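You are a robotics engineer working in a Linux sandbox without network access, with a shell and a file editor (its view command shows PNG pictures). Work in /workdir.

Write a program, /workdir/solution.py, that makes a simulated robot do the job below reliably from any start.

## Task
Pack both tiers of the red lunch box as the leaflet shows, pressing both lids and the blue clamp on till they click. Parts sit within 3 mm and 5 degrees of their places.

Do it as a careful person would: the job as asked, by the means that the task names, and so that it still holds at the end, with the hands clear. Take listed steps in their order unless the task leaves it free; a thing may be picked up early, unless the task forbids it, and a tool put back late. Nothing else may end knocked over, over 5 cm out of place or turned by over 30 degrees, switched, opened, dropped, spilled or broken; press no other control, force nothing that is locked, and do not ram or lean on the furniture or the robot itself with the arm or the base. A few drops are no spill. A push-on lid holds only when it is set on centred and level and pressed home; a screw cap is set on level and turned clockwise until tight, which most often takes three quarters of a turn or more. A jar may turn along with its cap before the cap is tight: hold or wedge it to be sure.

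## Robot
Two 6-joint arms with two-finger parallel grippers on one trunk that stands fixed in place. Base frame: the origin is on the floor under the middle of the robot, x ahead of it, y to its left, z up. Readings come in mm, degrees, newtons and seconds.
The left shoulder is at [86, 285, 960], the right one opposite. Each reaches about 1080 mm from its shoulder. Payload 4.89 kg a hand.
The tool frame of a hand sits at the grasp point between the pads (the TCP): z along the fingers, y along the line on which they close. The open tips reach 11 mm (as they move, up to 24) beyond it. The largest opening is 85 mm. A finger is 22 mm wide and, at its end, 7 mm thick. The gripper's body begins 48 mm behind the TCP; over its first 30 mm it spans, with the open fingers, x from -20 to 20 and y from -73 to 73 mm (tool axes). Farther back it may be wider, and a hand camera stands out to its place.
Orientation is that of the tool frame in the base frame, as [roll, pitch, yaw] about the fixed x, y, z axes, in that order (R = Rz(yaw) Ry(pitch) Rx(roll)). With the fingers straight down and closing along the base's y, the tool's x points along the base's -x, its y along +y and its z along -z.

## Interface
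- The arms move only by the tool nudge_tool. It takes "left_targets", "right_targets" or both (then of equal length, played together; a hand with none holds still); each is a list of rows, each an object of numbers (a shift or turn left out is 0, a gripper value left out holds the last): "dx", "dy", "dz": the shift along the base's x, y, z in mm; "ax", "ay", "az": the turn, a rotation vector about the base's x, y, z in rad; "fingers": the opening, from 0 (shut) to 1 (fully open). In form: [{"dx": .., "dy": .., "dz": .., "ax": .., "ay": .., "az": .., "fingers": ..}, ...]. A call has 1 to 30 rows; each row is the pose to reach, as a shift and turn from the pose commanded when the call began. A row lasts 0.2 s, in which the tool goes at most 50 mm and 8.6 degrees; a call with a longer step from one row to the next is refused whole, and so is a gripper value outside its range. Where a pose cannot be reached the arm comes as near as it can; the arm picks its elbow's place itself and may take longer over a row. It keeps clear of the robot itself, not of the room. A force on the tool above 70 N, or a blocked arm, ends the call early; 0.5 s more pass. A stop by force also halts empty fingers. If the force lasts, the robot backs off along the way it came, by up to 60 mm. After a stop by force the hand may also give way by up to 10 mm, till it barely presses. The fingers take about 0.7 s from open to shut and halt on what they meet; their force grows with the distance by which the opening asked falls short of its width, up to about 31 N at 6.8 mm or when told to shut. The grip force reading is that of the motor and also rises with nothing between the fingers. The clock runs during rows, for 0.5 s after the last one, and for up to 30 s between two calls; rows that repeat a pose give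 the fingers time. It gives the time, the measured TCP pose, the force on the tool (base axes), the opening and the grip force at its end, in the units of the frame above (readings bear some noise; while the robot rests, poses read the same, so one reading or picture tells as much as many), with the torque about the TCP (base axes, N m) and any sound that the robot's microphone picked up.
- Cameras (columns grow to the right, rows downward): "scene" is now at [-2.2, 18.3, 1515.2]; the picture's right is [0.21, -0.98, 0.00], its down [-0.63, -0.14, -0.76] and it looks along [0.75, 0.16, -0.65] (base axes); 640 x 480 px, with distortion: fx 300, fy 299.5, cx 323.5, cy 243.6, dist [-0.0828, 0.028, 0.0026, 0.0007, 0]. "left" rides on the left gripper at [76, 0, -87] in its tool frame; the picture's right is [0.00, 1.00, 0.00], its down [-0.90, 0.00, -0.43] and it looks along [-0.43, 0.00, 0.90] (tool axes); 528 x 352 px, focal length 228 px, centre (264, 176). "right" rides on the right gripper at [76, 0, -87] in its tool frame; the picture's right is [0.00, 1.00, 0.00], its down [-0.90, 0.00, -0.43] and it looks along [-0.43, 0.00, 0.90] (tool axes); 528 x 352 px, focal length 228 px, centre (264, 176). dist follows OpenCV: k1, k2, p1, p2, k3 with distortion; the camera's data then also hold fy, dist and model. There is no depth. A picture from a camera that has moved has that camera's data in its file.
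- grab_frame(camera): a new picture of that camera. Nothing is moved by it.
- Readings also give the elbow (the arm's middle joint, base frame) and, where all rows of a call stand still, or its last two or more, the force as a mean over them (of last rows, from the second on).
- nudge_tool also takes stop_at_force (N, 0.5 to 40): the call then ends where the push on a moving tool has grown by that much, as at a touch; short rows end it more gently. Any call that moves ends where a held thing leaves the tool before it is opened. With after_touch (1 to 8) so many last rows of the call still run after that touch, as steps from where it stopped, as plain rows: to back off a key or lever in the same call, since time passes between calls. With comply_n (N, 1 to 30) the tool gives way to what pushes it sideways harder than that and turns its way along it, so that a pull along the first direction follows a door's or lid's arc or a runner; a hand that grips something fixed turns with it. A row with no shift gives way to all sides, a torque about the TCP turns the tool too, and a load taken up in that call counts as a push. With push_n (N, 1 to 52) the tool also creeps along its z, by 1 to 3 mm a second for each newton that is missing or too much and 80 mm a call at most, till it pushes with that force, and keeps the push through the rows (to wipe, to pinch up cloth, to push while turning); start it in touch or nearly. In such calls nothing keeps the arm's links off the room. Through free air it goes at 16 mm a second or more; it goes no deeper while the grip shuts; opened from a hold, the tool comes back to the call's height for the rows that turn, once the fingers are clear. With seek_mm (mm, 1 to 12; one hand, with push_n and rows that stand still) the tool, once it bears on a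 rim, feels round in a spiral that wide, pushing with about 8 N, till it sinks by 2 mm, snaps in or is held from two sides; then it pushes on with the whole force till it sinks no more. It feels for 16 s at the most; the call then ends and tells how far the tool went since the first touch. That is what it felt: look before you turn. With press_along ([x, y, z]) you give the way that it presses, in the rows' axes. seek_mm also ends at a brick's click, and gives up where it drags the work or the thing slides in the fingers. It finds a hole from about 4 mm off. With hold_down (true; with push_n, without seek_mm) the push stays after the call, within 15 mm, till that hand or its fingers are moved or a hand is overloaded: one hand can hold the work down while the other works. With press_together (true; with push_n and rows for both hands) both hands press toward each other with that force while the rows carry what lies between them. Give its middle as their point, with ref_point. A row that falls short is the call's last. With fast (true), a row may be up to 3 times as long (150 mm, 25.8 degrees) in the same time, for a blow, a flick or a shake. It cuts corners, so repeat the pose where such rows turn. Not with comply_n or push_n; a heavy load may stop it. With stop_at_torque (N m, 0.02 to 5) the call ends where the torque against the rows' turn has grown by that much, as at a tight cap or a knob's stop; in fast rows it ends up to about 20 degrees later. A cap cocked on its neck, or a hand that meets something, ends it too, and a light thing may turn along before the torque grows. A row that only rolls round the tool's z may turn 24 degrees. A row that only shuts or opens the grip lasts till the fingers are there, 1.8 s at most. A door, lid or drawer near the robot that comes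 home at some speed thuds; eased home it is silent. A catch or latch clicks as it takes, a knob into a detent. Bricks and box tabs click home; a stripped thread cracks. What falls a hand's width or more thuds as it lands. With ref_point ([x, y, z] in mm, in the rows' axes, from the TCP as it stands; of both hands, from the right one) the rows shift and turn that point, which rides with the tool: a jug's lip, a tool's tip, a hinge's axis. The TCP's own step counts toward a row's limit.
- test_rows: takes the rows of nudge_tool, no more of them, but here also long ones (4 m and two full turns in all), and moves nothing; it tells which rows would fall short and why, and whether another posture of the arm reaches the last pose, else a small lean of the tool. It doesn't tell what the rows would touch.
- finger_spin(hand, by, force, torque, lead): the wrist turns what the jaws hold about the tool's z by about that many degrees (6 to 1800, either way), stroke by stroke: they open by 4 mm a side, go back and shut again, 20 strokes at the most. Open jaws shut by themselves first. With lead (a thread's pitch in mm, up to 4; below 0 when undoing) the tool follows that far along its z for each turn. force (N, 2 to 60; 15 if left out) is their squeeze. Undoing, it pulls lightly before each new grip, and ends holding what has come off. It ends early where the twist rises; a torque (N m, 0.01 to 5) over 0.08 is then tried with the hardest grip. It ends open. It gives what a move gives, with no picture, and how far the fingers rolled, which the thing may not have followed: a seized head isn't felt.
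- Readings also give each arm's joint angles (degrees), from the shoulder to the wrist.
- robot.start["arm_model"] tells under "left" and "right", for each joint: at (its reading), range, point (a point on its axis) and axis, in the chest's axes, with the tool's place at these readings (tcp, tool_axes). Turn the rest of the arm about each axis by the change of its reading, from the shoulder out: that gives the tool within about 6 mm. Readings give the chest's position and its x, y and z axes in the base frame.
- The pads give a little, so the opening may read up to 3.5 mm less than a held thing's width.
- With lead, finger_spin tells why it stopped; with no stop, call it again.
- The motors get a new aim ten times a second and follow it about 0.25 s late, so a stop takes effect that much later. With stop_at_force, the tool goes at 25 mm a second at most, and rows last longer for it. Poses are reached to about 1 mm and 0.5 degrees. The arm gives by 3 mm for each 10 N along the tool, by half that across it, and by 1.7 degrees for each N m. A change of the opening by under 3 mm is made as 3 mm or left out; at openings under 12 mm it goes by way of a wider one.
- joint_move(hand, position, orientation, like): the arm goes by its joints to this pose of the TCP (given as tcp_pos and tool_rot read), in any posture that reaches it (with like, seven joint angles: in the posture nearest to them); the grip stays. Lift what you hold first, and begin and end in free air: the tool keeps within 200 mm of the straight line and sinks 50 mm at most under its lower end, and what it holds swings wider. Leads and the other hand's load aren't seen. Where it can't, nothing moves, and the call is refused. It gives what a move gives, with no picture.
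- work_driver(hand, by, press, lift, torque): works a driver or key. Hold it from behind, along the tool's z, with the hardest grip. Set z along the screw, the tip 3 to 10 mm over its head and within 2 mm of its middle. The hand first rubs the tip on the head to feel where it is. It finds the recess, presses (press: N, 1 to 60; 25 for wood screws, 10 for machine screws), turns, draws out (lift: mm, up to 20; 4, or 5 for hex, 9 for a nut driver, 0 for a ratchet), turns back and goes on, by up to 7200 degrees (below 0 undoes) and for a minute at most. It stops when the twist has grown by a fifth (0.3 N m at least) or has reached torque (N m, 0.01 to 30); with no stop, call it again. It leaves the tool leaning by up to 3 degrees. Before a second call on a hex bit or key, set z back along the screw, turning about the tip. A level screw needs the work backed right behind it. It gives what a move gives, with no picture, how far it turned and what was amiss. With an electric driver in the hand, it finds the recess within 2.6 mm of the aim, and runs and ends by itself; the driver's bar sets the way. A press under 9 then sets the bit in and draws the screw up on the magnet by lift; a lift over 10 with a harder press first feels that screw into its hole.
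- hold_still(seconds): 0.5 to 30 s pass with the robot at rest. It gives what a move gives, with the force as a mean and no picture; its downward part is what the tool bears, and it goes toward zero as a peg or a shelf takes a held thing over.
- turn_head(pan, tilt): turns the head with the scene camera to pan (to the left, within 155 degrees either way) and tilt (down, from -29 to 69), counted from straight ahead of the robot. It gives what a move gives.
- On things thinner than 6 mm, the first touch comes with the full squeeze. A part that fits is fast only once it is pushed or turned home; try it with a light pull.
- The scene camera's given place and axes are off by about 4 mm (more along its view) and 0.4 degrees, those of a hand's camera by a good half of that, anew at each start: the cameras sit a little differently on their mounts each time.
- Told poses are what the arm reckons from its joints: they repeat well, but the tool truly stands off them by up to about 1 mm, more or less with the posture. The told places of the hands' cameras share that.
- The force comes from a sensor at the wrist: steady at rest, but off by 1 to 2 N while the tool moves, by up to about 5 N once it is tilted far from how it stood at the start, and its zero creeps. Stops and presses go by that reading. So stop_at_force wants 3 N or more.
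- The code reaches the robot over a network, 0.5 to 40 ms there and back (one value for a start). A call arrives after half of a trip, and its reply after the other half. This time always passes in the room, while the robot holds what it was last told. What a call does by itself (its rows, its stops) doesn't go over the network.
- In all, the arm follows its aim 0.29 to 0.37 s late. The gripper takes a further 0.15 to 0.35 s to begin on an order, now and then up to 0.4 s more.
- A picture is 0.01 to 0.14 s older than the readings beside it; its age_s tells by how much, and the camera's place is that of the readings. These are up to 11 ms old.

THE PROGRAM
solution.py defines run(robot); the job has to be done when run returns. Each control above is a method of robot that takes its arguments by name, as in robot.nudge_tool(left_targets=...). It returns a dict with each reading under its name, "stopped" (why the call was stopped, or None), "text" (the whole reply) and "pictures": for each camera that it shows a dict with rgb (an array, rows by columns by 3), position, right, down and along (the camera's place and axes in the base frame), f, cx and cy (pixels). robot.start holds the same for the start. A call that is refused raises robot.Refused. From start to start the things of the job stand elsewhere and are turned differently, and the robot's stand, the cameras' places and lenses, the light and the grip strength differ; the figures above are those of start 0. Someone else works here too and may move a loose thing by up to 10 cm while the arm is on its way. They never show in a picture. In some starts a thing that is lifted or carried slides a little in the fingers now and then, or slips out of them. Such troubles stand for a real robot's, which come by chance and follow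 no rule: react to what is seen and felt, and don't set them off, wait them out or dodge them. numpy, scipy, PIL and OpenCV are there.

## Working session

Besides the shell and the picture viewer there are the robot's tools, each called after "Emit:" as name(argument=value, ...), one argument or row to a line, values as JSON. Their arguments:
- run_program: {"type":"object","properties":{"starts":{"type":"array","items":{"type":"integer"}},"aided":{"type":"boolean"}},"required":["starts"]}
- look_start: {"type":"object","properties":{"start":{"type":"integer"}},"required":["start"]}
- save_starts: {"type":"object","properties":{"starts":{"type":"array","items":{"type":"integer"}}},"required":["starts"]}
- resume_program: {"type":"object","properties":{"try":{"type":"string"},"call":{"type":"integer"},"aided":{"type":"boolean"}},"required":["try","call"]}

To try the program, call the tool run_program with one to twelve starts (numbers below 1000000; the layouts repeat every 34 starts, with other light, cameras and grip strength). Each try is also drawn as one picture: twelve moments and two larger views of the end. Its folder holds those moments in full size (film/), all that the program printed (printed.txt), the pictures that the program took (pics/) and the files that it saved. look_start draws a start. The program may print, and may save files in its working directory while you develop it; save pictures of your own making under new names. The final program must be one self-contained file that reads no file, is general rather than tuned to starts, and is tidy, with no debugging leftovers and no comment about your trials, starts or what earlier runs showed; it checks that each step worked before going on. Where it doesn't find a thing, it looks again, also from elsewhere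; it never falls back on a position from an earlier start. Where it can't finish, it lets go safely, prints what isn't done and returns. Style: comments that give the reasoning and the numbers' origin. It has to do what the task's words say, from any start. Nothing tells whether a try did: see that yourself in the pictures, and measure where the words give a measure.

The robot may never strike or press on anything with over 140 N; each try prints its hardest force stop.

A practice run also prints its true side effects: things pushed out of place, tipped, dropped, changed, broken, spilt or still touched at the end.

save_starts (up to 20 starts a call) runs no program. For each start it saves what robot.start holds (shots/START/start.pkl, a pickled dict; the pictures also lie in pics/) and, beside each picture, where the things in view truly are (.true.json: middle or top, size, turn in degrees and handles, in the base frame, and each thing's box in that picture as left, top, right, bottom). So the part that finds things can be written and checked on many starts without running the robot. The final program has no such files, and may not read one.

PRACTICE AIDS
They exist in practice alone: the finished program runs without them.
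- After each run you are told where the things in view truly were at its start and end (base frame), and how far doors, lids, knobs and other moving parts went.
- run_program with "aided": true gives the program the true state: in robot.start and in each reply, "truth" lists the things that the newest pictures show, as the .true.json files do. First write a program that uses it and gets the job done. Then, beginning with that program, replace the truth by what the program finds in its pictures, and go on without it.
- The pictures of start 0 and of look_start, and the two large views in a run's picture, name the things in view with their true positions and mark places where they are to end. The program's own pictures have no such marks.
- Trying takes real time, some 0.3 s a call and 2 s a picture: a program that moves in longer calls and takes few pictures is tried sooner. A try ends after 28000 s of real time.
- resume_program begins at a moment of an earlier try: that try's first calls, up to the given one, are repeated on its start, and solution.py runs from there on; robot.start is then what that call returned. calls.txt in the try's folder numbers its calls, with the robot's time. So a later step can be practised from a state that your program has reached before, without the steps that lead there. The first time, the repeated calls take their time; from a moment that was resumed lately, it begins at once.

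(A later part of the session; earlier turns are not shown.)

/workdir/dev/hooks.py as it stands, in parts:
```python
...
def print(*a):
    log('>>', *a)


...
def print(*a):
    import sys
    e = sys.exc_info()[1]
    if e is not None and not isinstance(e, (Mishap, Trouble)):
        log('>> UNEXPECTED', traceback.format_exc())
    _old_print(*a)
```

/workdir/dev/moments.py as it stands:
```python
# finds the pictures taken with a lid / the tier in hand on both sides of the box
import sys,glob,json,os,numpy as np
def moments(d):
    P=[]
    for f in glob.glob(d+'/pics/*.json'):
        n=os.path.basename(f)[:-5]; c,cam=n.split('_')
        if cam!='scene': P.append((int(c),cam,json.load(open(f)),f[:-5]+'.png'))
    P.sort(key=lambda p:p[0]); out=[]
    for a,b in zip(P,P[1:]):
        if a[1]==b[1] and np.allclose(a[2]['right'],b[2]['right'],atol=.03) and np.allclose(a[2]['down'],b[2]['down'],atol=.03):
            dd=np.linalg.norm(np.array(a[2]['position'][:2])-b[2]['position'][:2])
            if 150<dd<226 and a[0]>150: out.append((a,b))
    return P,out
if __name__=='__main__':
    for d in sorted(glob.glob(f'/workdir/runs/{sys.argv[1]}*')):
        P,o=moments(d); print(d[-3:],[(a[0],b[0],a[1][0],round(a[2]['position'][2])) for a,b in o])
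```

Emit:
resume_program(
  try="050_start220",
  call=402,
  aided=true,
)

```text
start 220: the program ran to its end; ended at 803 s after 4 calls; force stops 0; side effects: bx seal is still touched; picture: runs/051_start220/film.png
truly, at the start (base frame, mm): lunch box middle [730.0, 122.0, 753.0], turned 0.0 degrees; box divider middle [611.0, 276.0, 747.0], turned 176.0 degrees; side dish tier middle [781.0, 283.0, 753.0], turned 2.0 degrees; rice roll middle [707.0, -357.0, 749.0], turned 17.0 degrees; rice roll middle [736.0, 24.0, 746.0], turned -96.0 degrees; rice roll middle [803.0, -359.0, 745.0], turned 71.0 degrees; sesame toast finger middle [876.0, -241.0, 752.0], turned 86.0 degrees; sesame toast finger middle [713.0, -75.0, 752.0], turned -108.0 degrees; salad cup middle [960.0, -63.0, 751.0], turned -67.0 degrees; stew cup middle [907.0, 43.0, 743.0], turned -96.0 degrees; omelette slice middle [616.0, -178.0, 748.0], turned 127.0 degrees; omelette slice middle [677.0, 9.0, 740.0], turned 160.0 degrees; small sausage middle [630.0, -374.0, 739.0], turned 145.0 degrees; small sausage middle [795.0, -277.0, 751.0], turned 114.0 degrees; cherry tomato middle [585.0, 50.0, 741.0], turned -101.0 degrees; cherry tomato middle [931.0, -202.0, 753.0], turned 104.0 degrees
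truly, at the end (base frame, mm): lunch box middle [730.0, 122.0, 753.0], turned 0.0 degrees; box divider middle [756.0, 122.0, 751.0], turned 180.0 degrees; side dish tier middle [781.0, 283.0, 753.0], turned 2.0 degrees; rice roll middle [699.0, 121.0, 749.0], turned 0.0 degrees; rice roll middle [735.0, 121.0, 749.0], turned 180.0 degrees; rice roll middle [665.0, 122.0, 749.0], turned -180.0 degrees; sesame toast finger middle [797.0, 122.0, 744.0], turned 1.0 degrees; sesame toast finger middle [771.0, 121.0, 744.0], turned 180.0 degrees; salad cup middle [960.0, -63.0, 751.0], turned -67.0 degrees; stew cup middle [907.0, 43.0, 743.0], turned -96.0 degrees; omelette slice middle [617.0, -177.0, 748.0], turned 126.0 degrees; omelette slice middle [621.0, 14.0, 740.0], turned 160.0 degrees; small sausage middle [630.0, -374.0, 739.0], turned 145.0 degrees; small sausage middle [794.0, -277.0, 751.0], turned 114.0 degrees; cherry tomato middle [585.0, 50.0, 741.0], turned -101.0 degrees; cherry tomato middle [931.0, -202.0, 753.0], turned 103.0 degrees
6 sign 1 | divi 0.0/0d z751; roll 1.6/0d z749; roll 1.1/0d z749; roll 0.0/0d z749; sesa 1.6/1d z744; sesa 1.2/0d z744
```

Emit:
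resume_program(
  try="050_start220",
  call=951,
  aided=true,
)

```text
start 220: the program ran to its end; ended at 1835 s after 4 calls; force stops 0; side effects: none; picture: runs/052_start220/film.png
truly, at the start (base frame, mm): lunch box middle [730.0, 122.0, 753.0], turned 0.0 degrees; box divider middle [611.0, 276.0, 747.0], turned 176.0 degrees; side dish tier middle [781.0, 283.0, 753.0], turned 2.0 degrees; rice roll middle [707.0, -357.0, 749.0], turned 17.0 degrees; rice roll middle [736.0, 24.0, 746.0], turned -96.0 degrees; rice roll middle [803.0, -359.0, 745.0], turned 71.0 degrees; sesame toast finger middle [876.0, -241.0, 752.0], turned 86.0 degrees; sesame toast finger middle [713.0, -75.0, 752.0], turned -108.0 degrees; salad cup middle [960.0, -63.0, 751.0], turned -67.0 degrees; stew cup middle [907.0, 43.0, 743.0], turned -96.0 degrees; omelette slice middle [616.0, -178.0, 748.0], turned 127.0 degrees; omelette slice middle [677.0, 9.0, 740.0], turned 160.0 degrees; small sausage middle [630.0, -374.0, 739.0], turned 145.0 degrees; small sausage middle [795.0, -277.0, 751.0], turned 114.0 degrees; cherry tomato middle [585.0, 50.0, 741.0], turned -101.0 degrees; cherry tomato middle [931.0, -202.0, 753.0], turned 104.0 degrees
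truly, at the end (base frame, mm): lunch box middle [730.0, 123.0, 753.0], turned 1.0 degrees; side dish tier middle [730.0, 123.0, 808.0], turned 1.0 degrees; salad cup middle [672.0, 123.0, 807.0], turned -59.0 degrees; stew cup middle [788.0, 124.0, 807.0], turned -102.0 degrees; omelette slice middle [729.0, 158.0, 805.0], turned 0.0 degrees; omelette slice middle [730.0, 135.0, 805.0], turned 0.0 degrees; small sausage middle [730.0, 87.0, 802.0], turned 1.0 degrees; small sausage middle [730.0, 111.0, 802.0], turned -179.0 degrees; cherry tomato middle [586.0, 50.0, 741.0], turned -98.0 degrees; cherry tomato middle [785.0, 86.0, 805.0], turned 1.0 degrees; broccoli floret middle [786.0, 161.0, 805.0], turned 165.0 degrees; broccoli floret middle [674.0, 158.0, 805.0], turned -106.0 degrees; sealing lid middle [730.0, 123.0, 781.0], turned -179.0 degrees; lunch box lid middle [961.0, 472.0, 741.0], turned -149.0 degrees; lid clamp middle [918.0, 227.0, 787.0], turned -15.0 degrees
15 sign 1 | divi 0.5/-1d z751; broc 1.8 z805; broc 0.2 z805; toma 2.1 z805; omel 0.5/-1d z805; omel 0.5/-1d tilt180 z805; roll 1.3/-1d z749; roll 1.2/-1d z749; roll 0.1/0d z749; sala 1.0 z807; sesa 2.0/0d z744; sesa 1.9/-1d z744; saus 1.0/0d z802; saus 0.3/0d z802; stew 0.2 z807
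```

```bash
cd /workdir/runs; ls 052_start220 052_start220/film 052_start220/pics; cat 052_start220/calls.txt | tail -8; sed -n '400,403p;948,952p' 050_start220/calls.txt; cat 051_start220/calls.txt | tail -6
```

```text
052_start220:
calls.txt
film
film.png
pics
printed.txt
solution.py

052_start220/film:
00_801s.png
01_893s.png
02_940s.png
03_1043s.png
04_1161s.png
05_1226s.png
06_1361s.png
07_1433s.png
08_1589s.png
09_1765s.png
10_1834s.png
11_1835s.png

052_start220/pics:
1016_left.json
1016_left.png
1017_scene.json
1017_scene.png
1019_left.json
1019_left.png
1020_scene.json
1020_scene.png
948 1831.0 s nudge_tool
949 1831.0 s grab_frame
950 1834.1 s nudge_tool
951 1834.1 s grab_frame
952 1834.1 s grab_frame
953 1834.9 s nudge_tool
954 1834.9 s grab_frame
955 1834.9 s grab_frame
400 798.0 s grab_frame
401 800.7 s nudge_tool
402 800.7 s grab_frame
403 802.5 s nudge_tool
948 1833.7 s nudge_tool
949 1833.7 s grab_frame
950 1836.4 s nudge_tool
951 1836.4 s grab_frame
952 1838.4 s nudge_tool
401 800.7 s nudge_tool
402 800.7 s grab_frame
403 800.7 s grab_frame
404 802.7 s nudge_tool
405 802.7 s grab_frame
406 802.7 s grab_frame
```

View /workdir/runs/052_start220/film.png

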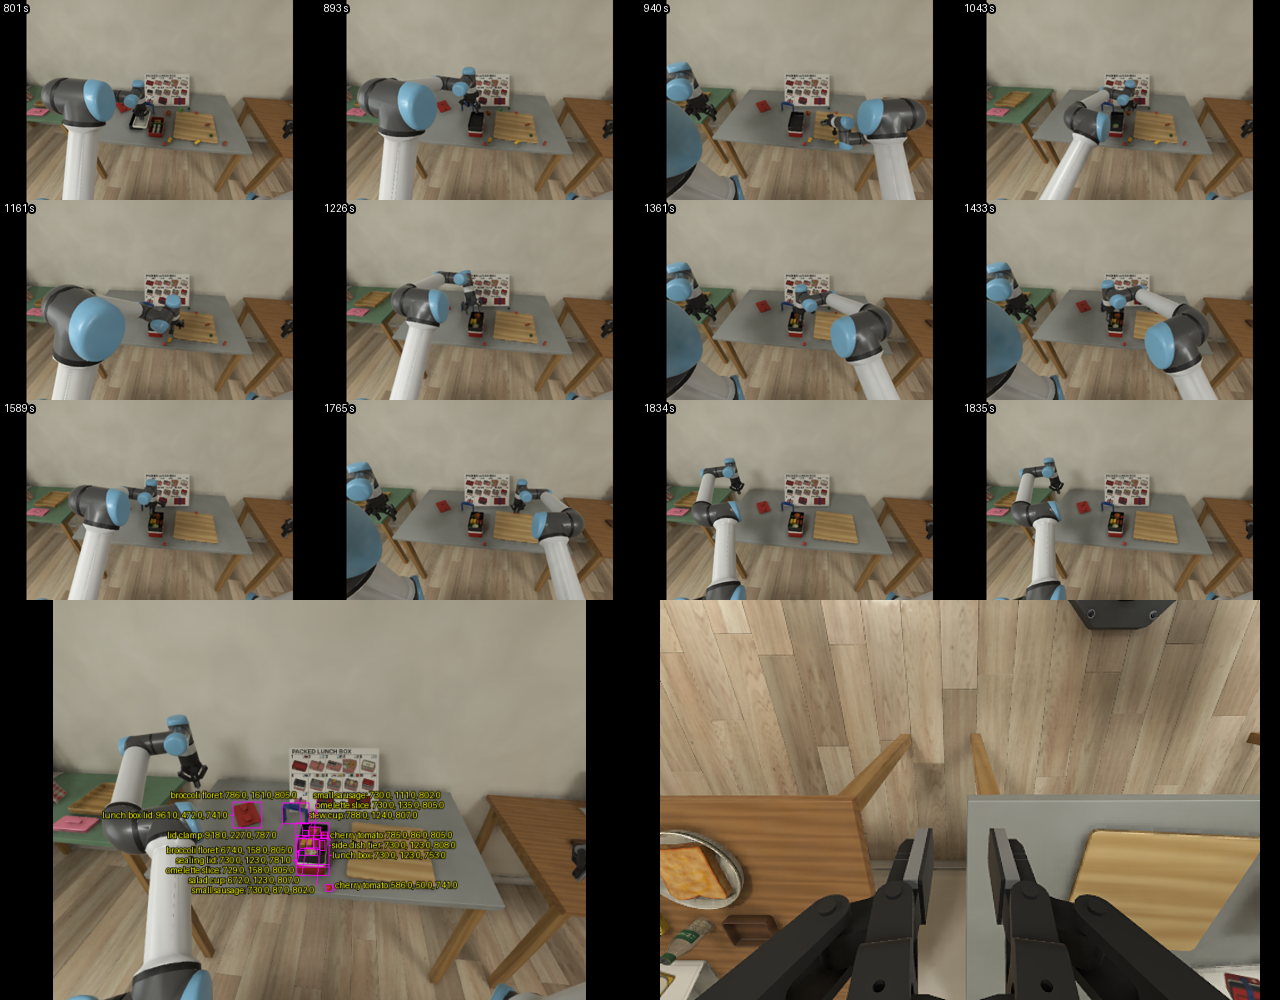

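View /workdir/runs/050_start220/film.png

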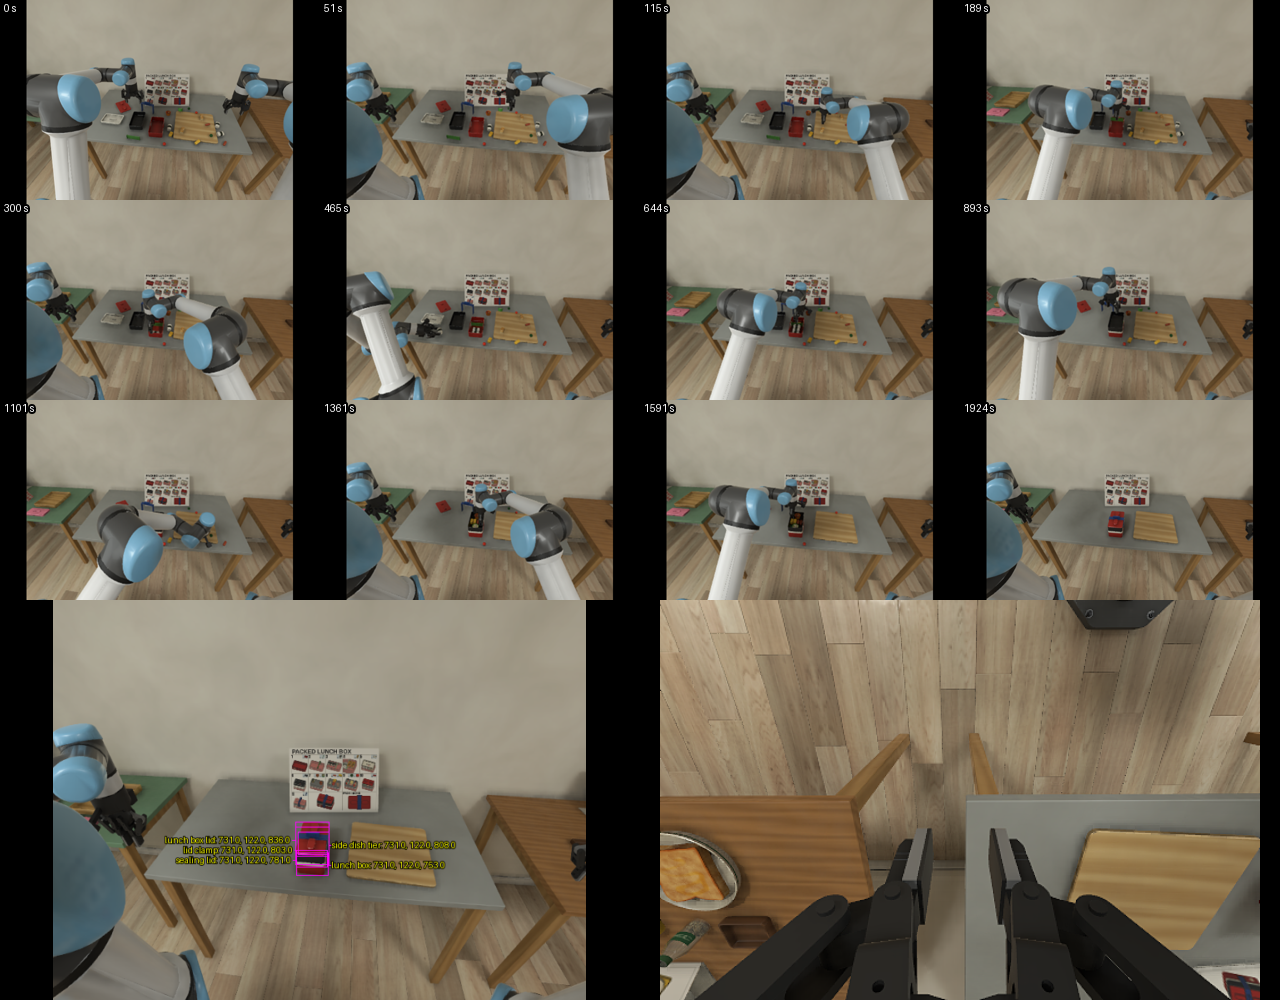

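```bash
cd /workdir/dev; cat > same.py <<'E'
# is a replay's first picture the same as the original's at that call?
import sys,glob,json,os,numpy as np,cv2
from moments import moments
for d in sorted(glob.glob('/workdir/runs/0[5-9]*')):
    n=int(os.path.basename(d)[:3])
    if n<int(sys.argv[1]): continue
    o='/workdir/runs/'+sys.argv[2]+'_'+d.split('_')[-1]
    if not os.path.exists(o) or o==d: continue
    P,_=moments(d); Q,_=moments(o); p=P[0]
    q=[q for q in Q if q[0]==p[0] and q[1]==p[1]] or [min(Q,key=lambda q:abs(q[0]-p[0]))]; q=q[0]
    a,b=[cv2.GaussianBlur(cv2.imread(x[3]),(0,0),1.5).astype(float) for x in (p,q)]
    print(os.path.basename(d),p[0],q[0],'cam diff',np.round(np.array(p[2]['position'])-q[2]['position'],1),'px>25: %.2f%%'%(100*(np.abs(a-b).max(2)>25).mean()))
E
python same.py 51 050
```

```text
051_start220 450 449 cam diff [-0.1 -0.3 -0.1] px>25: 2.90%
052_start220 1016 1016 cam diff [262.1 490.8  21.1] px>25: 79.23%
```

Emit:
resume_program(
  try="050_start230",
  call=972,
  aided=true,
)

```text
start 230: the program ran to its end; ended at 2008 s after 4 calls; force stops 0; side effects: bx lid is still touched; picture: runs/053_start230/film.png
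truly, at the start (base frame, mm): lunch box middle [821.0, 55.0, 753.0], turned 168.0 degrees; box divider middle [659.0, 271.0, 747.0], turned -15.0 degrees; side dish tier middle [808.0, 238.0, 753.0], turned -17.0 degrees; rice roll middle [602.0, 51.0, 745.0], turned -138.0 degrees; rice roll middle [772.0, -180.0, 757.0], turned 77.0 degrees; rice roll middle [633.0, -209.0, 757.0], turned -88.0 degrees; sesame toast finger middle [862.0, -342.0, 752.0], turned -159.0 degrees; sesame toast finger middle [774.0, -110.0, 752.0], turned 146.0 degrees; salad cup middle [959.0, 193.0, 743.0], turned -123.0 degrees; stew cup middle [875.0, -172.0, 755.0], turned -33.0 degrees; omelette slice middle [945.0, 66.0, 742.0], turned -74.0 degrees; omelette slice middle [668.0, 175.0, 742.0], turned -134.0 degrees; small sausage middle [786.0, -262.0, 751.0], turned -71.0 degrees; small sausage middle [599.0, -71.0, 739.0], turned -61.0 degrees; cherry tomato middle [695.0, 2.0, 741.0], turned 70.0 degrees; cherry tomato middle [986.0, -102.0, 741.0], turned -168.0 degrees
truly, at the end (base frame, mm): lunch box middle [758.0, 68.0, 753.0], turned 168.0 degrees; side dish tier middle [758.0, 68.0, 808.0], turned -12.0 degrees; salad cup middle [814.0, 56.0, 807.0], turned -135.0 degrees; stew cup middle [701.0, 79.0, 807.0], turned 44.0 degrees; omelette slice middle [756.0, 56.0, 805.0], turned -11.0 degrees; omelette slice middle [752.0, 33.0, 805.0], turned 168.0 degrees; small sausage middle [764.0, 101.0, 802.0], turned -12.0 degrees; small sausage middle [760.0, 79.0, 802.0], turned -12.0 degrees; cherry tomato middle [820.0, 90.0, 804.0], turned 78.0 degrees; cherry tomato middle [710.0, 113.0, 804.0], turned -104.0 degrees; broccoli floret middle [805.0, 22.0,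 805.0], turned -53.0 degrees; broccoli floret middle [696.0, 44.0, 805.0], turned 68.0 degrees; sealing lid middle [758.0, 68.0, 781.0], turned 168.0 degrees; lunch box lid middle [770.0, 245.0, 933.0], turned -12.0 degrees
15 sign 1 | divi 0.6/0d z751; broc 0.8 z805; toma 1.8 z804; toma 2.3 z804; omel 0.6/1d z805; omel 1.4/0d z805; roll 0.7/0d z749; roll 0.2/0d z749; roll 1.3/1d z749; sala 0.9 z807; sesa 1.3/1d z744; sesa 1.3/0d z744; saus 1.9/0d z802; saus 0.7/0d z802; stew 1.1 z807
```

```bash
cd /workdir/dev; python same.py 53 050
```

```text
053_start230 1037 1036 cam diff [ 0.2 -0.1  0.1] px>25: 0.00%
```

Emit:
resume_program(
  try="050_start221",
  call=989,
  aided=true,
)

```text
start 221: the program ran to its end; ended at 1936 s after 4 calls; force stops 0; side effects: bx lid is still touched; picture: runs/054_start221/film.png
truly, at the start (base frame, mm): lunch box middle [777.0, 116.0, 753.0], turned -94.0 degrees; box divider middle [648.0, 129.0, 747.0], turned -88.0 degrees; side dish tier middle [800.0, 280.0, 753.0], turned 0.0 degrees; rice roll middle [803.0, -153.0, 757.0], turned -134.0 degrees; rice roll middle [635.0, 21.0, 745.0], turned -154.0 degrees; rice roll middle [667.0, -402.0, 745.0], turned 57.0 degrees; sesame toast finger middle [600.0, -173.0, 747.0], turned 84.0 degrees; sesame toast finger middle [886.0, -337.0, 752.0], turned 24.0 degrees; salad cup middle [935.0, -253.0, 751.0], turned -25.0 degrees; stew cup middle [604.0, -257.0, 750.0], turned 80.0 degrees; omelette slice middle [879.0, 56.0, 742.0], turned -88.0 degrees; omelette slice middle [836.0, -227.0, 754.0], turned -72.0 degrees; small sausage middle [690.0, -237.0, 751.0], turned 113.0 degrees; small sausage middle [968.0, -32.0, 739.0], turned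 -136.0 degrees; cherry tomato middle [713.0, -318.0, 753.0], turned 90.0 degrees; cherry tomato middle [798.0, -391.0, 741.0], turned -40.0 degrees
truly, at the end (base frame, mm): lunch box middle [779.0, 116.0, 753.0], turned -94.0 degrees; side dish tier middle [779.0, 115.0, 808.0], turned -94.0 degrees; salad cup middle [783.0, 173.0, 807.0], turned 54.0 degrees; stew cup middle [775.0, 57.0, 807.0], turned 162.0 degrees; omelette slice middle [814.0, 112.0, 805.0], turned -94.0 degrees; omelette slice middle [790.0, 115.0, 805.0], turned -94.0 degrees; small sausage middle [744.0, 118.0, 802.0], turned 86.0 degrees; small sausage middle [766.0, 116.0, 802.0], turned -95.0 degrees; cherry tomato middle [747.0, 173.0, 804.0], turned 100.0 degrees; cherry tomato middle [738.0, 64.0, 804.0], turned -101.0 degrees; broccoli floret middle [819.0, 167.0, 805.0], turned 4.0 degrees; broccoli floret middle [810.0, 57.0, 805.0], turned -18.0 degrees; sealing lid middle [779.0, 116.0, 781.0], turned -94.0 degrees; lunch box lid middle [919.0, 117.0, 902.0], turned 85.0 degrees; lid clamp middle [988.0, 310.0, 787.0], turned 19.0 degrees; lunch box leaflet middle [1112.0, 9.0, 863.0], turned -88.0 degrees
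16 sign 1 | divi 1.1/-1d z751; broc 1.6 z805; broc 1.8 z805; toma 0.6 z804; toma 1.4 z804; omel 1.6/0d z805; omel 1.4/0d z805; roll 0.3/0d z749; roll 0.6/0d z749; roll 0.5/0d z749; sala 1.1 z807; sesa 1.3/-1d z744; sesa 0.6/0d z744; saus 0.5/0d z802; saus 1.5/-1d z802; stew 0.9 z807
```

Emit:
resume_program(
  try="050_start222",
  call=1060,
  aided=true,
)

```text
start 222: the program ran to its end; ended at 2057 s after 4 calls; force stops 0; side effects: bx lid is still touched; picture: runs/055_start222/film.png
truly, at the start (base frame, mm): lunch box middle [774.0, 40.0, 753.0], turned -4.0 degrees; box divider middle [642.0, 145.0, 747.0], turned 99.0 degrees; side dish tier middle [858.0, 245.0, 753.0], turned 86.0 degrees; rice roll middle [851.0, -250.0, 757.0], turned -67.0 degrees; rice roll middle [613.0, -126.0, 757.0], turned -131.0 degrees; rice roll middle [616.0, 66.0, 745.0], turned 92.0 degrees; sesame toast finger middle [616.0, -21.0, 746.0], turned 14.0 degrees; sesame toast finger middle [684.0, -252.0, 752.0], turned -63.0 degrees; salad cup middle [903.0, -111.0, 755.0], turned 152.0 degrees; stew cup middle [927.0, -209.0, 750.0], turned 172.0 degrees; omelette slice middle [757.0, -222.0, 754.0], turned 152.0 degrees; omelette slice middle [914.0, 33.0, 742.0], turned -9.0 degrees; small sausage middle [891.0, -317.0, 751.0], turned 164.0 degrees; small sausage middle [672.0, -339.0, 751.0], turned -143.0 degrees; cherry tomato middle [750.0, -100.0, 753.0], turned -103.0 degrees; cherry tomato middle [934.0, -260.0, 741.0], turned -98.0 degrees
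truly, at the end (base frame, mm): lunch box middle [798.0, 76.0, 753.0], turned -3.0 degrees; side dish tier middle [798.0, 76.0, 808.0], turned -3.0 degrees; salad cup middle [741.0, 79.0, 807.0], turned -125.0 degrees; stew cup middle [856.0, 73.0, 807.0], turned 174.0 degrees; omelette slice middle [799.0, 89.0, 805.0], turned -3.0 degrees; omelette slice middle [800.0, 112.0, 805.0], turned 178.0 degrees; small sausage middle [798.0, 64.0, 802.0], turned 177.0 degrees; small sausage middle [797.0, 40.0, 802.0], turned 177.0 degrees; cherry tomato middle [742.0, 43.0, 804.0], turned 166.0 degrees; cherry tomato middle [851.0, 38.0, 804.0], turned -48.0 degrees; broccoli floret middle [745.0, 115.0, 805.0], turned -33.0 degrees; broccoli floret middle [855.0, 110.0, 805.0], turned 113.0 degrees; sealing lid middle [798.0, 76.0, 781.0], turned -3.0 degrees; lunch box lid middle [781.0, 253.0, 932.0], turned -3.0 degrees; lid clamp middle [985.0, 339.0, 787.0], turned -3.0 degrees; lunch box leaflet middle [1105.0, 44.0, 863.0], turned -86.0 degrees
14 sign 1 | divi 0.6/0d z751; toma 1.0 z804; toma 0.9 z804; omel 0.7/0d z805; omel 0.7/1d z805; roll 0.9/0d z749; roll 0.9/0d z749; roll 1.4/0d z749; sala 1.1 z807; sesa 0.6/0d z744; sesa 0.9/0d z744; saus 0.7/0d z802; saus 1.2/0d z802; stew 0.1 z807
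```

Emit:
resume_program(
  try="050_start223",
  call=1005,
  aided=true,
)

```text
start 223: the program ran to its end; ended at 2024 s after 4 calls; force stops 0; side effects: bx lid is still touched; picture: runs/056_start223/film.png
truly, at the start (base frame, mm): lunch box middle [779.0, -7.0, 753.0], turned -93.0 degrees; box divider middle [610.0, 55.0, 747.0], turned 161.0 degrees; side dish tier middle [798.0, 195.0, 753.0], turned 10.0 degrees; rice roll middle [749.0, -252.0, 757.0], turned -159.0 degrees; rice roll middle [624.0, -328.0, 757.0], turned 21.0 degrees; rice roll middle [889.0, -369.0, 757.0], turned -78.0 degrees; sesame toast finger middle [643.0, -492.0, 740.0], turned 179.0 degrees; sesame toast finger middle [779.0, -488.0, 740.0], turned -52.0 degrees; salad cup middle [970.0, -297.0, 743.0], turned 83.0 degrees; stew cup middle [671.0, -423.0, 755.0], turned -23.0 degrees; omelette slice middle [757.0, -313.0, 754.0], turned 175.0 degrees; omelette slice middle [921.0, -28.0, 742.0], turned -54.0 degrees; small sausage middle [967.0, -123.0, 739.0], turned -70.0 degrees; small sausage middle [912.0, 45.0, 739.0], turned 160.0 degrees; cherry tomato middle [886.0, -425.0, 753.0], turned 13.0 degrees; cherry tomato middle [589.0, -223.0, 741.0], turned 104.0 degrees
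truly, at the end (base frame, mm): lunch box middle [780.0, -8.0, 753.0], turned -93.0 degrees; side dish tier middle [780.0, -8.0, 808.0], turned -94.0 degrees; salad cup middle [784.0, 49.0, 807.0], turned -174.0 degrees; stew cup middle [777.0, -65.0, 807.0], turned -23.0 degrees; omelette slice middle [792.0, -9.0, 805.0], turned 86.0 degrees; omelette slice middle [816.0, -10.0, 805.0], turned -94.0 degrees; small sausage middle [768.0, -7.0, 802.0], turned -94.0 degrees; small sausage middle [744.0, -5.0, 802.0], turned 87.0 degrees; cherry tomato middle [740.0, -60.0, 804.0], turned -36.0 degrees; cherry tomato middle [747.0, 50.0, 804.0], turned 102.0 degrees; sealing lid middle [780.0, -8.0, 781.0], turned -94.0 degrees; lunch box lid middle [879.0, 0.0, 888.0], turned -94.0 degrees; lid clamp middle [957.0, 243.0, 787.0], turned 5.0 degrees; lunch box leaflet middle [1128.0, 11.0, 863.0], turned -97.0 degrees; cypress board middle [770.0, -290.0, 736.0], turned -90.0 degrees
14 sign 1 | divi 0.6/0d z751; toma 1.7 z804; toma 1.0 z804; omel 0.5/-1d z805; omel 0.7/-1d z805; roll 0.4/-1d z749; roll 0.9/0d z749; roll 1.6/0d z749; sala 1.5 z807; sesa 1.5/-1d z744; sesa 1.3/-1d z744; saus 0.4/-1d z802; saus 1.4/0d z802; stew 1.1 z807
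```

Emit:
resume_program(
  try="050_start224",
  call=971,
  aided=true,
)

```text
start 224: the program ran to its end; ended at 1911 s after 4 calls; force stops 0; side effects: bx lid is still touched; picture: runs/057_start224/film.png
truly, at the start (base frame, mm): lunch box middle [770.0, 140.0, 753.0], turned -95.0 degrees; box divider middle [667.0, 197.0, 747.0], turned -2.0 degrees; side dish tier middle [795.0, 345.0, 753.0], turned 2.0 degrees; rice roll middle [958.0, -130.0, 745.0], turned -178.0 degrees; rice roll middle [645.0, -278.0, 757.0], turned -30.0 degrees; rice roll middle [748.0, -315.0, 752.0], turned -178.0 degrees; sesame toast finger middle [946.0, -200.0, 747.0], turned -123.0 degrees; sesame toast finger middle [887.0, -261.0, 752.0], turned -77.0 degrees; salad cup middle [960.0, -18.0, 743.0], turned -139.0 degrees; stew cup middle [891.0, -131.0, 755.0], turned -138.0 degrees; omelette slice middle [941.0, 139.0, 742.0], turned 53.0 degrees; omelette slice middle [865.0, 128.0, 742.0], turned 87.0 degrees; small sausage middle [601.0, 120.0, 739.0], turned 175.0 degrees; small sausage middle [716.0, -153.0, 751.0], turned 112.0 degrees; cherry tomato middle [749.0, -236.0, 753.0], turned -168.0 degrees; cherry tomato middle [765.0, 16.0, 753.0], turned -66.0 degrees
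truly, at the end (base frame, mm): lunch box middle [771.0, 140.0, 753.0], turned -95.0 degrees; side dish tier middle [771.0, 140.0, 808.0], turned -95.0 degrees; salad cup middle [776.0, 197.0, 807.0], turned -81.0 degrees; stew cup middle [766.0, 81.0, 807.0], turned 33.0 degrees; omelette slice middle [784.0, 139.0, 805.0], turned -95.0 degrees; omelette slice middle [807.0, 137.0, 805.0], turned 85.0 degrees; small sausage middle [759.0, 141.0, 802.0], turned 86.0 degrees; small sausage middle [736.0, 142.0, 802.0], turned 86.0 degrees; cherry tomato middle [731.0, 88.0, 804.0], turned -170.0 degrees; cherry tomato middle [740.0, 197.0, 804.0], turned 17.0 degrees; broccoli floret middle [803.0, 82.0, 805.0], turned -112.0 degrees; broccoli floret middle [812.0, 192.0, 805.0], turned -24.0 degrees; sealing lid middle [771.0, 140.0, 781.0], turned 85.0 degrees; lunch box lid middle [900.0, 123.0, 894.0], turned 85.0 degrees; lid clamp middle [928.0, 251.0, 787.0], turned 6.0 degrees; lunch box leaflet middle [1126.0, 23.0, 863.0], turned -92.0 degrees
14 sign 1 | divi 0.3/1d z751; toma 0.7 z804; toma 1.1 z804; omel 0.7/0d z805; omel 0.7/0d z805; roll 1.4/1d z749; roll 0.7/1d z749; roll 0.8/0d z749; sala 1.0 z807; sesa 1.2/0d z744; sesa 1.6/1d z744; saus 0.2/1d z802; saus 1.1/1d z802; stew 1.0 z807
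```

Emit:
resume_program(
  try="050_start225",
  call=941,
  aided=true,
)

```text
start 225: the program ran to its end; ended at 1825 s after 4 calls; force stops 0; side effects: bx lid is still touched; picture: runs/058_start225/film.png
truly, at the start (base frame, mm): lunch box middle [769.0, 190.0, 753.0], turned 3.0 degrees; box divider middle [617.0, 217.0, 747.0], turned -47.0 degrees; side dish tier middle [809.0, 341.0, 753.0], turned -12.0 degrees; rice roll middle [787.0, 51.0, 745.0], turned 63.0 degrees; rice roll middle [636.0, 65.0, 745.0], turned -164.0 degrees; rice roll middle [816.0, -20.0, 757.0], turned -75.0 degrees; sesame toast finger middle [719.0, -201.0, 752.0], turned 48.0 degrees; sesame toast finger middle [602.0, -319.0, 740.0], turned -19.0 degrees; salad cup middle [950.0, -44.0, 743.0], turned -45.0 degrees; stew cup middle [775.0, -322.0, 743.0], turned 163.0 degrees; omelette slice middle [936.0, -126.0, 750.0], turned -153.0 degrees; omelette slice middle [593.0, 118.0, 742.0], turned -176.0 degrees; small sausage middle [963.0, 29.0, 739.0], turned -139.0 degrees; small sausage middle [703.0, 58.0, 739.0], turned 177.0 degrees; cherry tomato middle [586.0, -213.0, 741.0], turned -78.0 degrees; cherry tomato middle [583.0, -84.0, 741.0], turned -31.0 degrees
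truly, at the end (base frame, mm): lunch box middle [770.0, 191.0, 753.0], turned 3.0 degrees; side dish tier middle [770.0, 191.0, 808.0], turned 3.0 degrees; salad cup middle [828.0, 193.0, 807.0], turned -29.0 degrees; stew cup middle [711.0, 188.0, 807.0], turned -106.0 degrees; omelette slice middle [771.0, 178.0, 805.0], turned 2.0 degrees; omelette slice middle [772.0, 155.0, 805.0], turned 2.0 degrees; small sausage middle [768.0, 225.0, 802.0], turned 4.0 degrees; small sausage middle [770.0, 202.0, 802.0], turned -176.0 degrees; cherry tomato middle [714.0, 224.0, 804.0], turned 18.0 degrees; cherry tomato middle [824.0, 228.0, 804.0], turned 63.0 degrees; broccoli floret middle [716.0, 151.0, 805.0], turned 147.0 degrees; broccoli floret middle [826.0, 158.0, 805.0], turned -168.0 degrees; sealing lid middle [770.0, 191.0, 781.0], turned -177.0 degrees; lunch box lid middle [737.0, 365.0, 932.0], turned 3.0 degrees; lid clamp middle [966.0, 382.0, 787.0], turned 23.0 degrees
15 sign -1 | divi 52.0/-1d z751; broc 1.4 z805; toma 1.0 z804; toma 2.0 z804; omel 0.7/-1d z805; omel 0.7/-1d z805; roll 58.7/0d z749; roll 24.8/0d z749; roll 11.4/0d z749; sala 1.1 z807; sesa 82.7/1d z744; sesa 108.8/0d z744; saus 1.2/1d z802; saus 1.0/1d z802; stew 0.9 z807
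```

```bash
cd /workdir/dev; python same.py 54 050
```

```text
054_start221 1053 1052 cam diff [ 0.  -0.1  0. ] px>25: 0.01%
055_start222 1126 1125 cam diff [ 0.   0.3 -0.2] px>25: 62.94%
056_start223 1070 1069 cam diff [-0.1  0.3  0.1] px>25: 0.00%
057_start224 1036 1035 cam diff [0.2 0.1 0.1] px>25: 0.00%
058_start225 1005 1004 cam diff [0.2 0.1 0.2] px>25: 0.00%
```

```bash
cd /workdir; cp dev/final_050.py solution.py; grep -n -i "twins\|FLOORS\|TIER" src/*.py | grep -v "^src/g_job.py:\(2[0-9]\|3[0-9]\):" | cut -c1-190
```

```text
src/a_geometry.py:1:"""Pack the two-tier lunch box as its leaflet shows.
src/b_shapes.py:70:TIER = Shape('upper tier', 'black', wall(3, 7, 46) + [slab(158, 90, 5, 0, 8.7)],
src/d_table.py:7:STOCK = ((BOX, 1), (LID, 1), (TIER, 1), (INNER_LID, 1), (CLAMP, 1), (DIVIDER, 1), (SALAD, 1), (STEW, 1),
src/d_table.py:44:def twins(shape, place):
src/d_table.py:104:            if other.shape in FLOORS and (small or other.packed):
src/d_table.py:105:                height = FLOORS[other.shape] - other.shape.half[2] if small else other.shape.half[2]
src/d_table.py:137:                if other.shape in FLOORS:       # nor do its walls; only its opening shows anything
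src/d_table.py:257:                bonus *= 1 + strewn(thing.shape, np.array(twins(thing.shape, thing.pose)), views, others).max() / 3
src/d_table.py:324:            if other is thing or (other.packed and thing.packed and thing.shape in FLOORS):
src/d_table.py:362:            self.shift(thing, max(twins(thing.shape, best.pose), key=lambda twin: twin[:3, 0] @ thing.pose[:3, 0]))
src/d_table.py:381:            self.follow(max((thing for thing in self.without(subject) if thing.packed and thing.shape in FLOORS),
src/d_table.py:457:        box.pose = max(twins(BOX, box.pose), key=paleness)
src/d_table.py:485:# The heights of the floors over the bottoms of these parts.
src/d_table.py:486:FLOORS = {BOX: 4.0, INNER_LID: 2.5, TIER: 8.7, LID: 9.7}
src/f_plan.py:56:        TIER: wall_pinches,
src/f_plan.py:81:        return [(place, 0) for place in twins(thing.shape, thing.pose)]
src/g_job.py:148:            thing.packed &= thing.shape in FLOORS
src/g_job.py:236:        if place and thing.shape in (INNER_LID, TIER, LID):
src/g_job.py:271:        goal = min(twins(thing.shape, move.goal), key=lambda twin: np.abs(twin - move.start).sum())
src/g_job.py:348:        return best_move(self.arms, there, [(twin, 0) for twin in twins(thing.shape, goal)],
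src/g_job.py:462:        """The loose parts that the hand can get at now, but not once the tier is on the box."""
src/g_job.py:466:            if not thing.packed and thing.shape not in (INNER_LID, TIER) and length(way) < 280:
src/g_job.py:467:                self.table.things = things + [Thing(TIER, shifted(box.pose, 57 * Z + 4 * unit(way)))]
```

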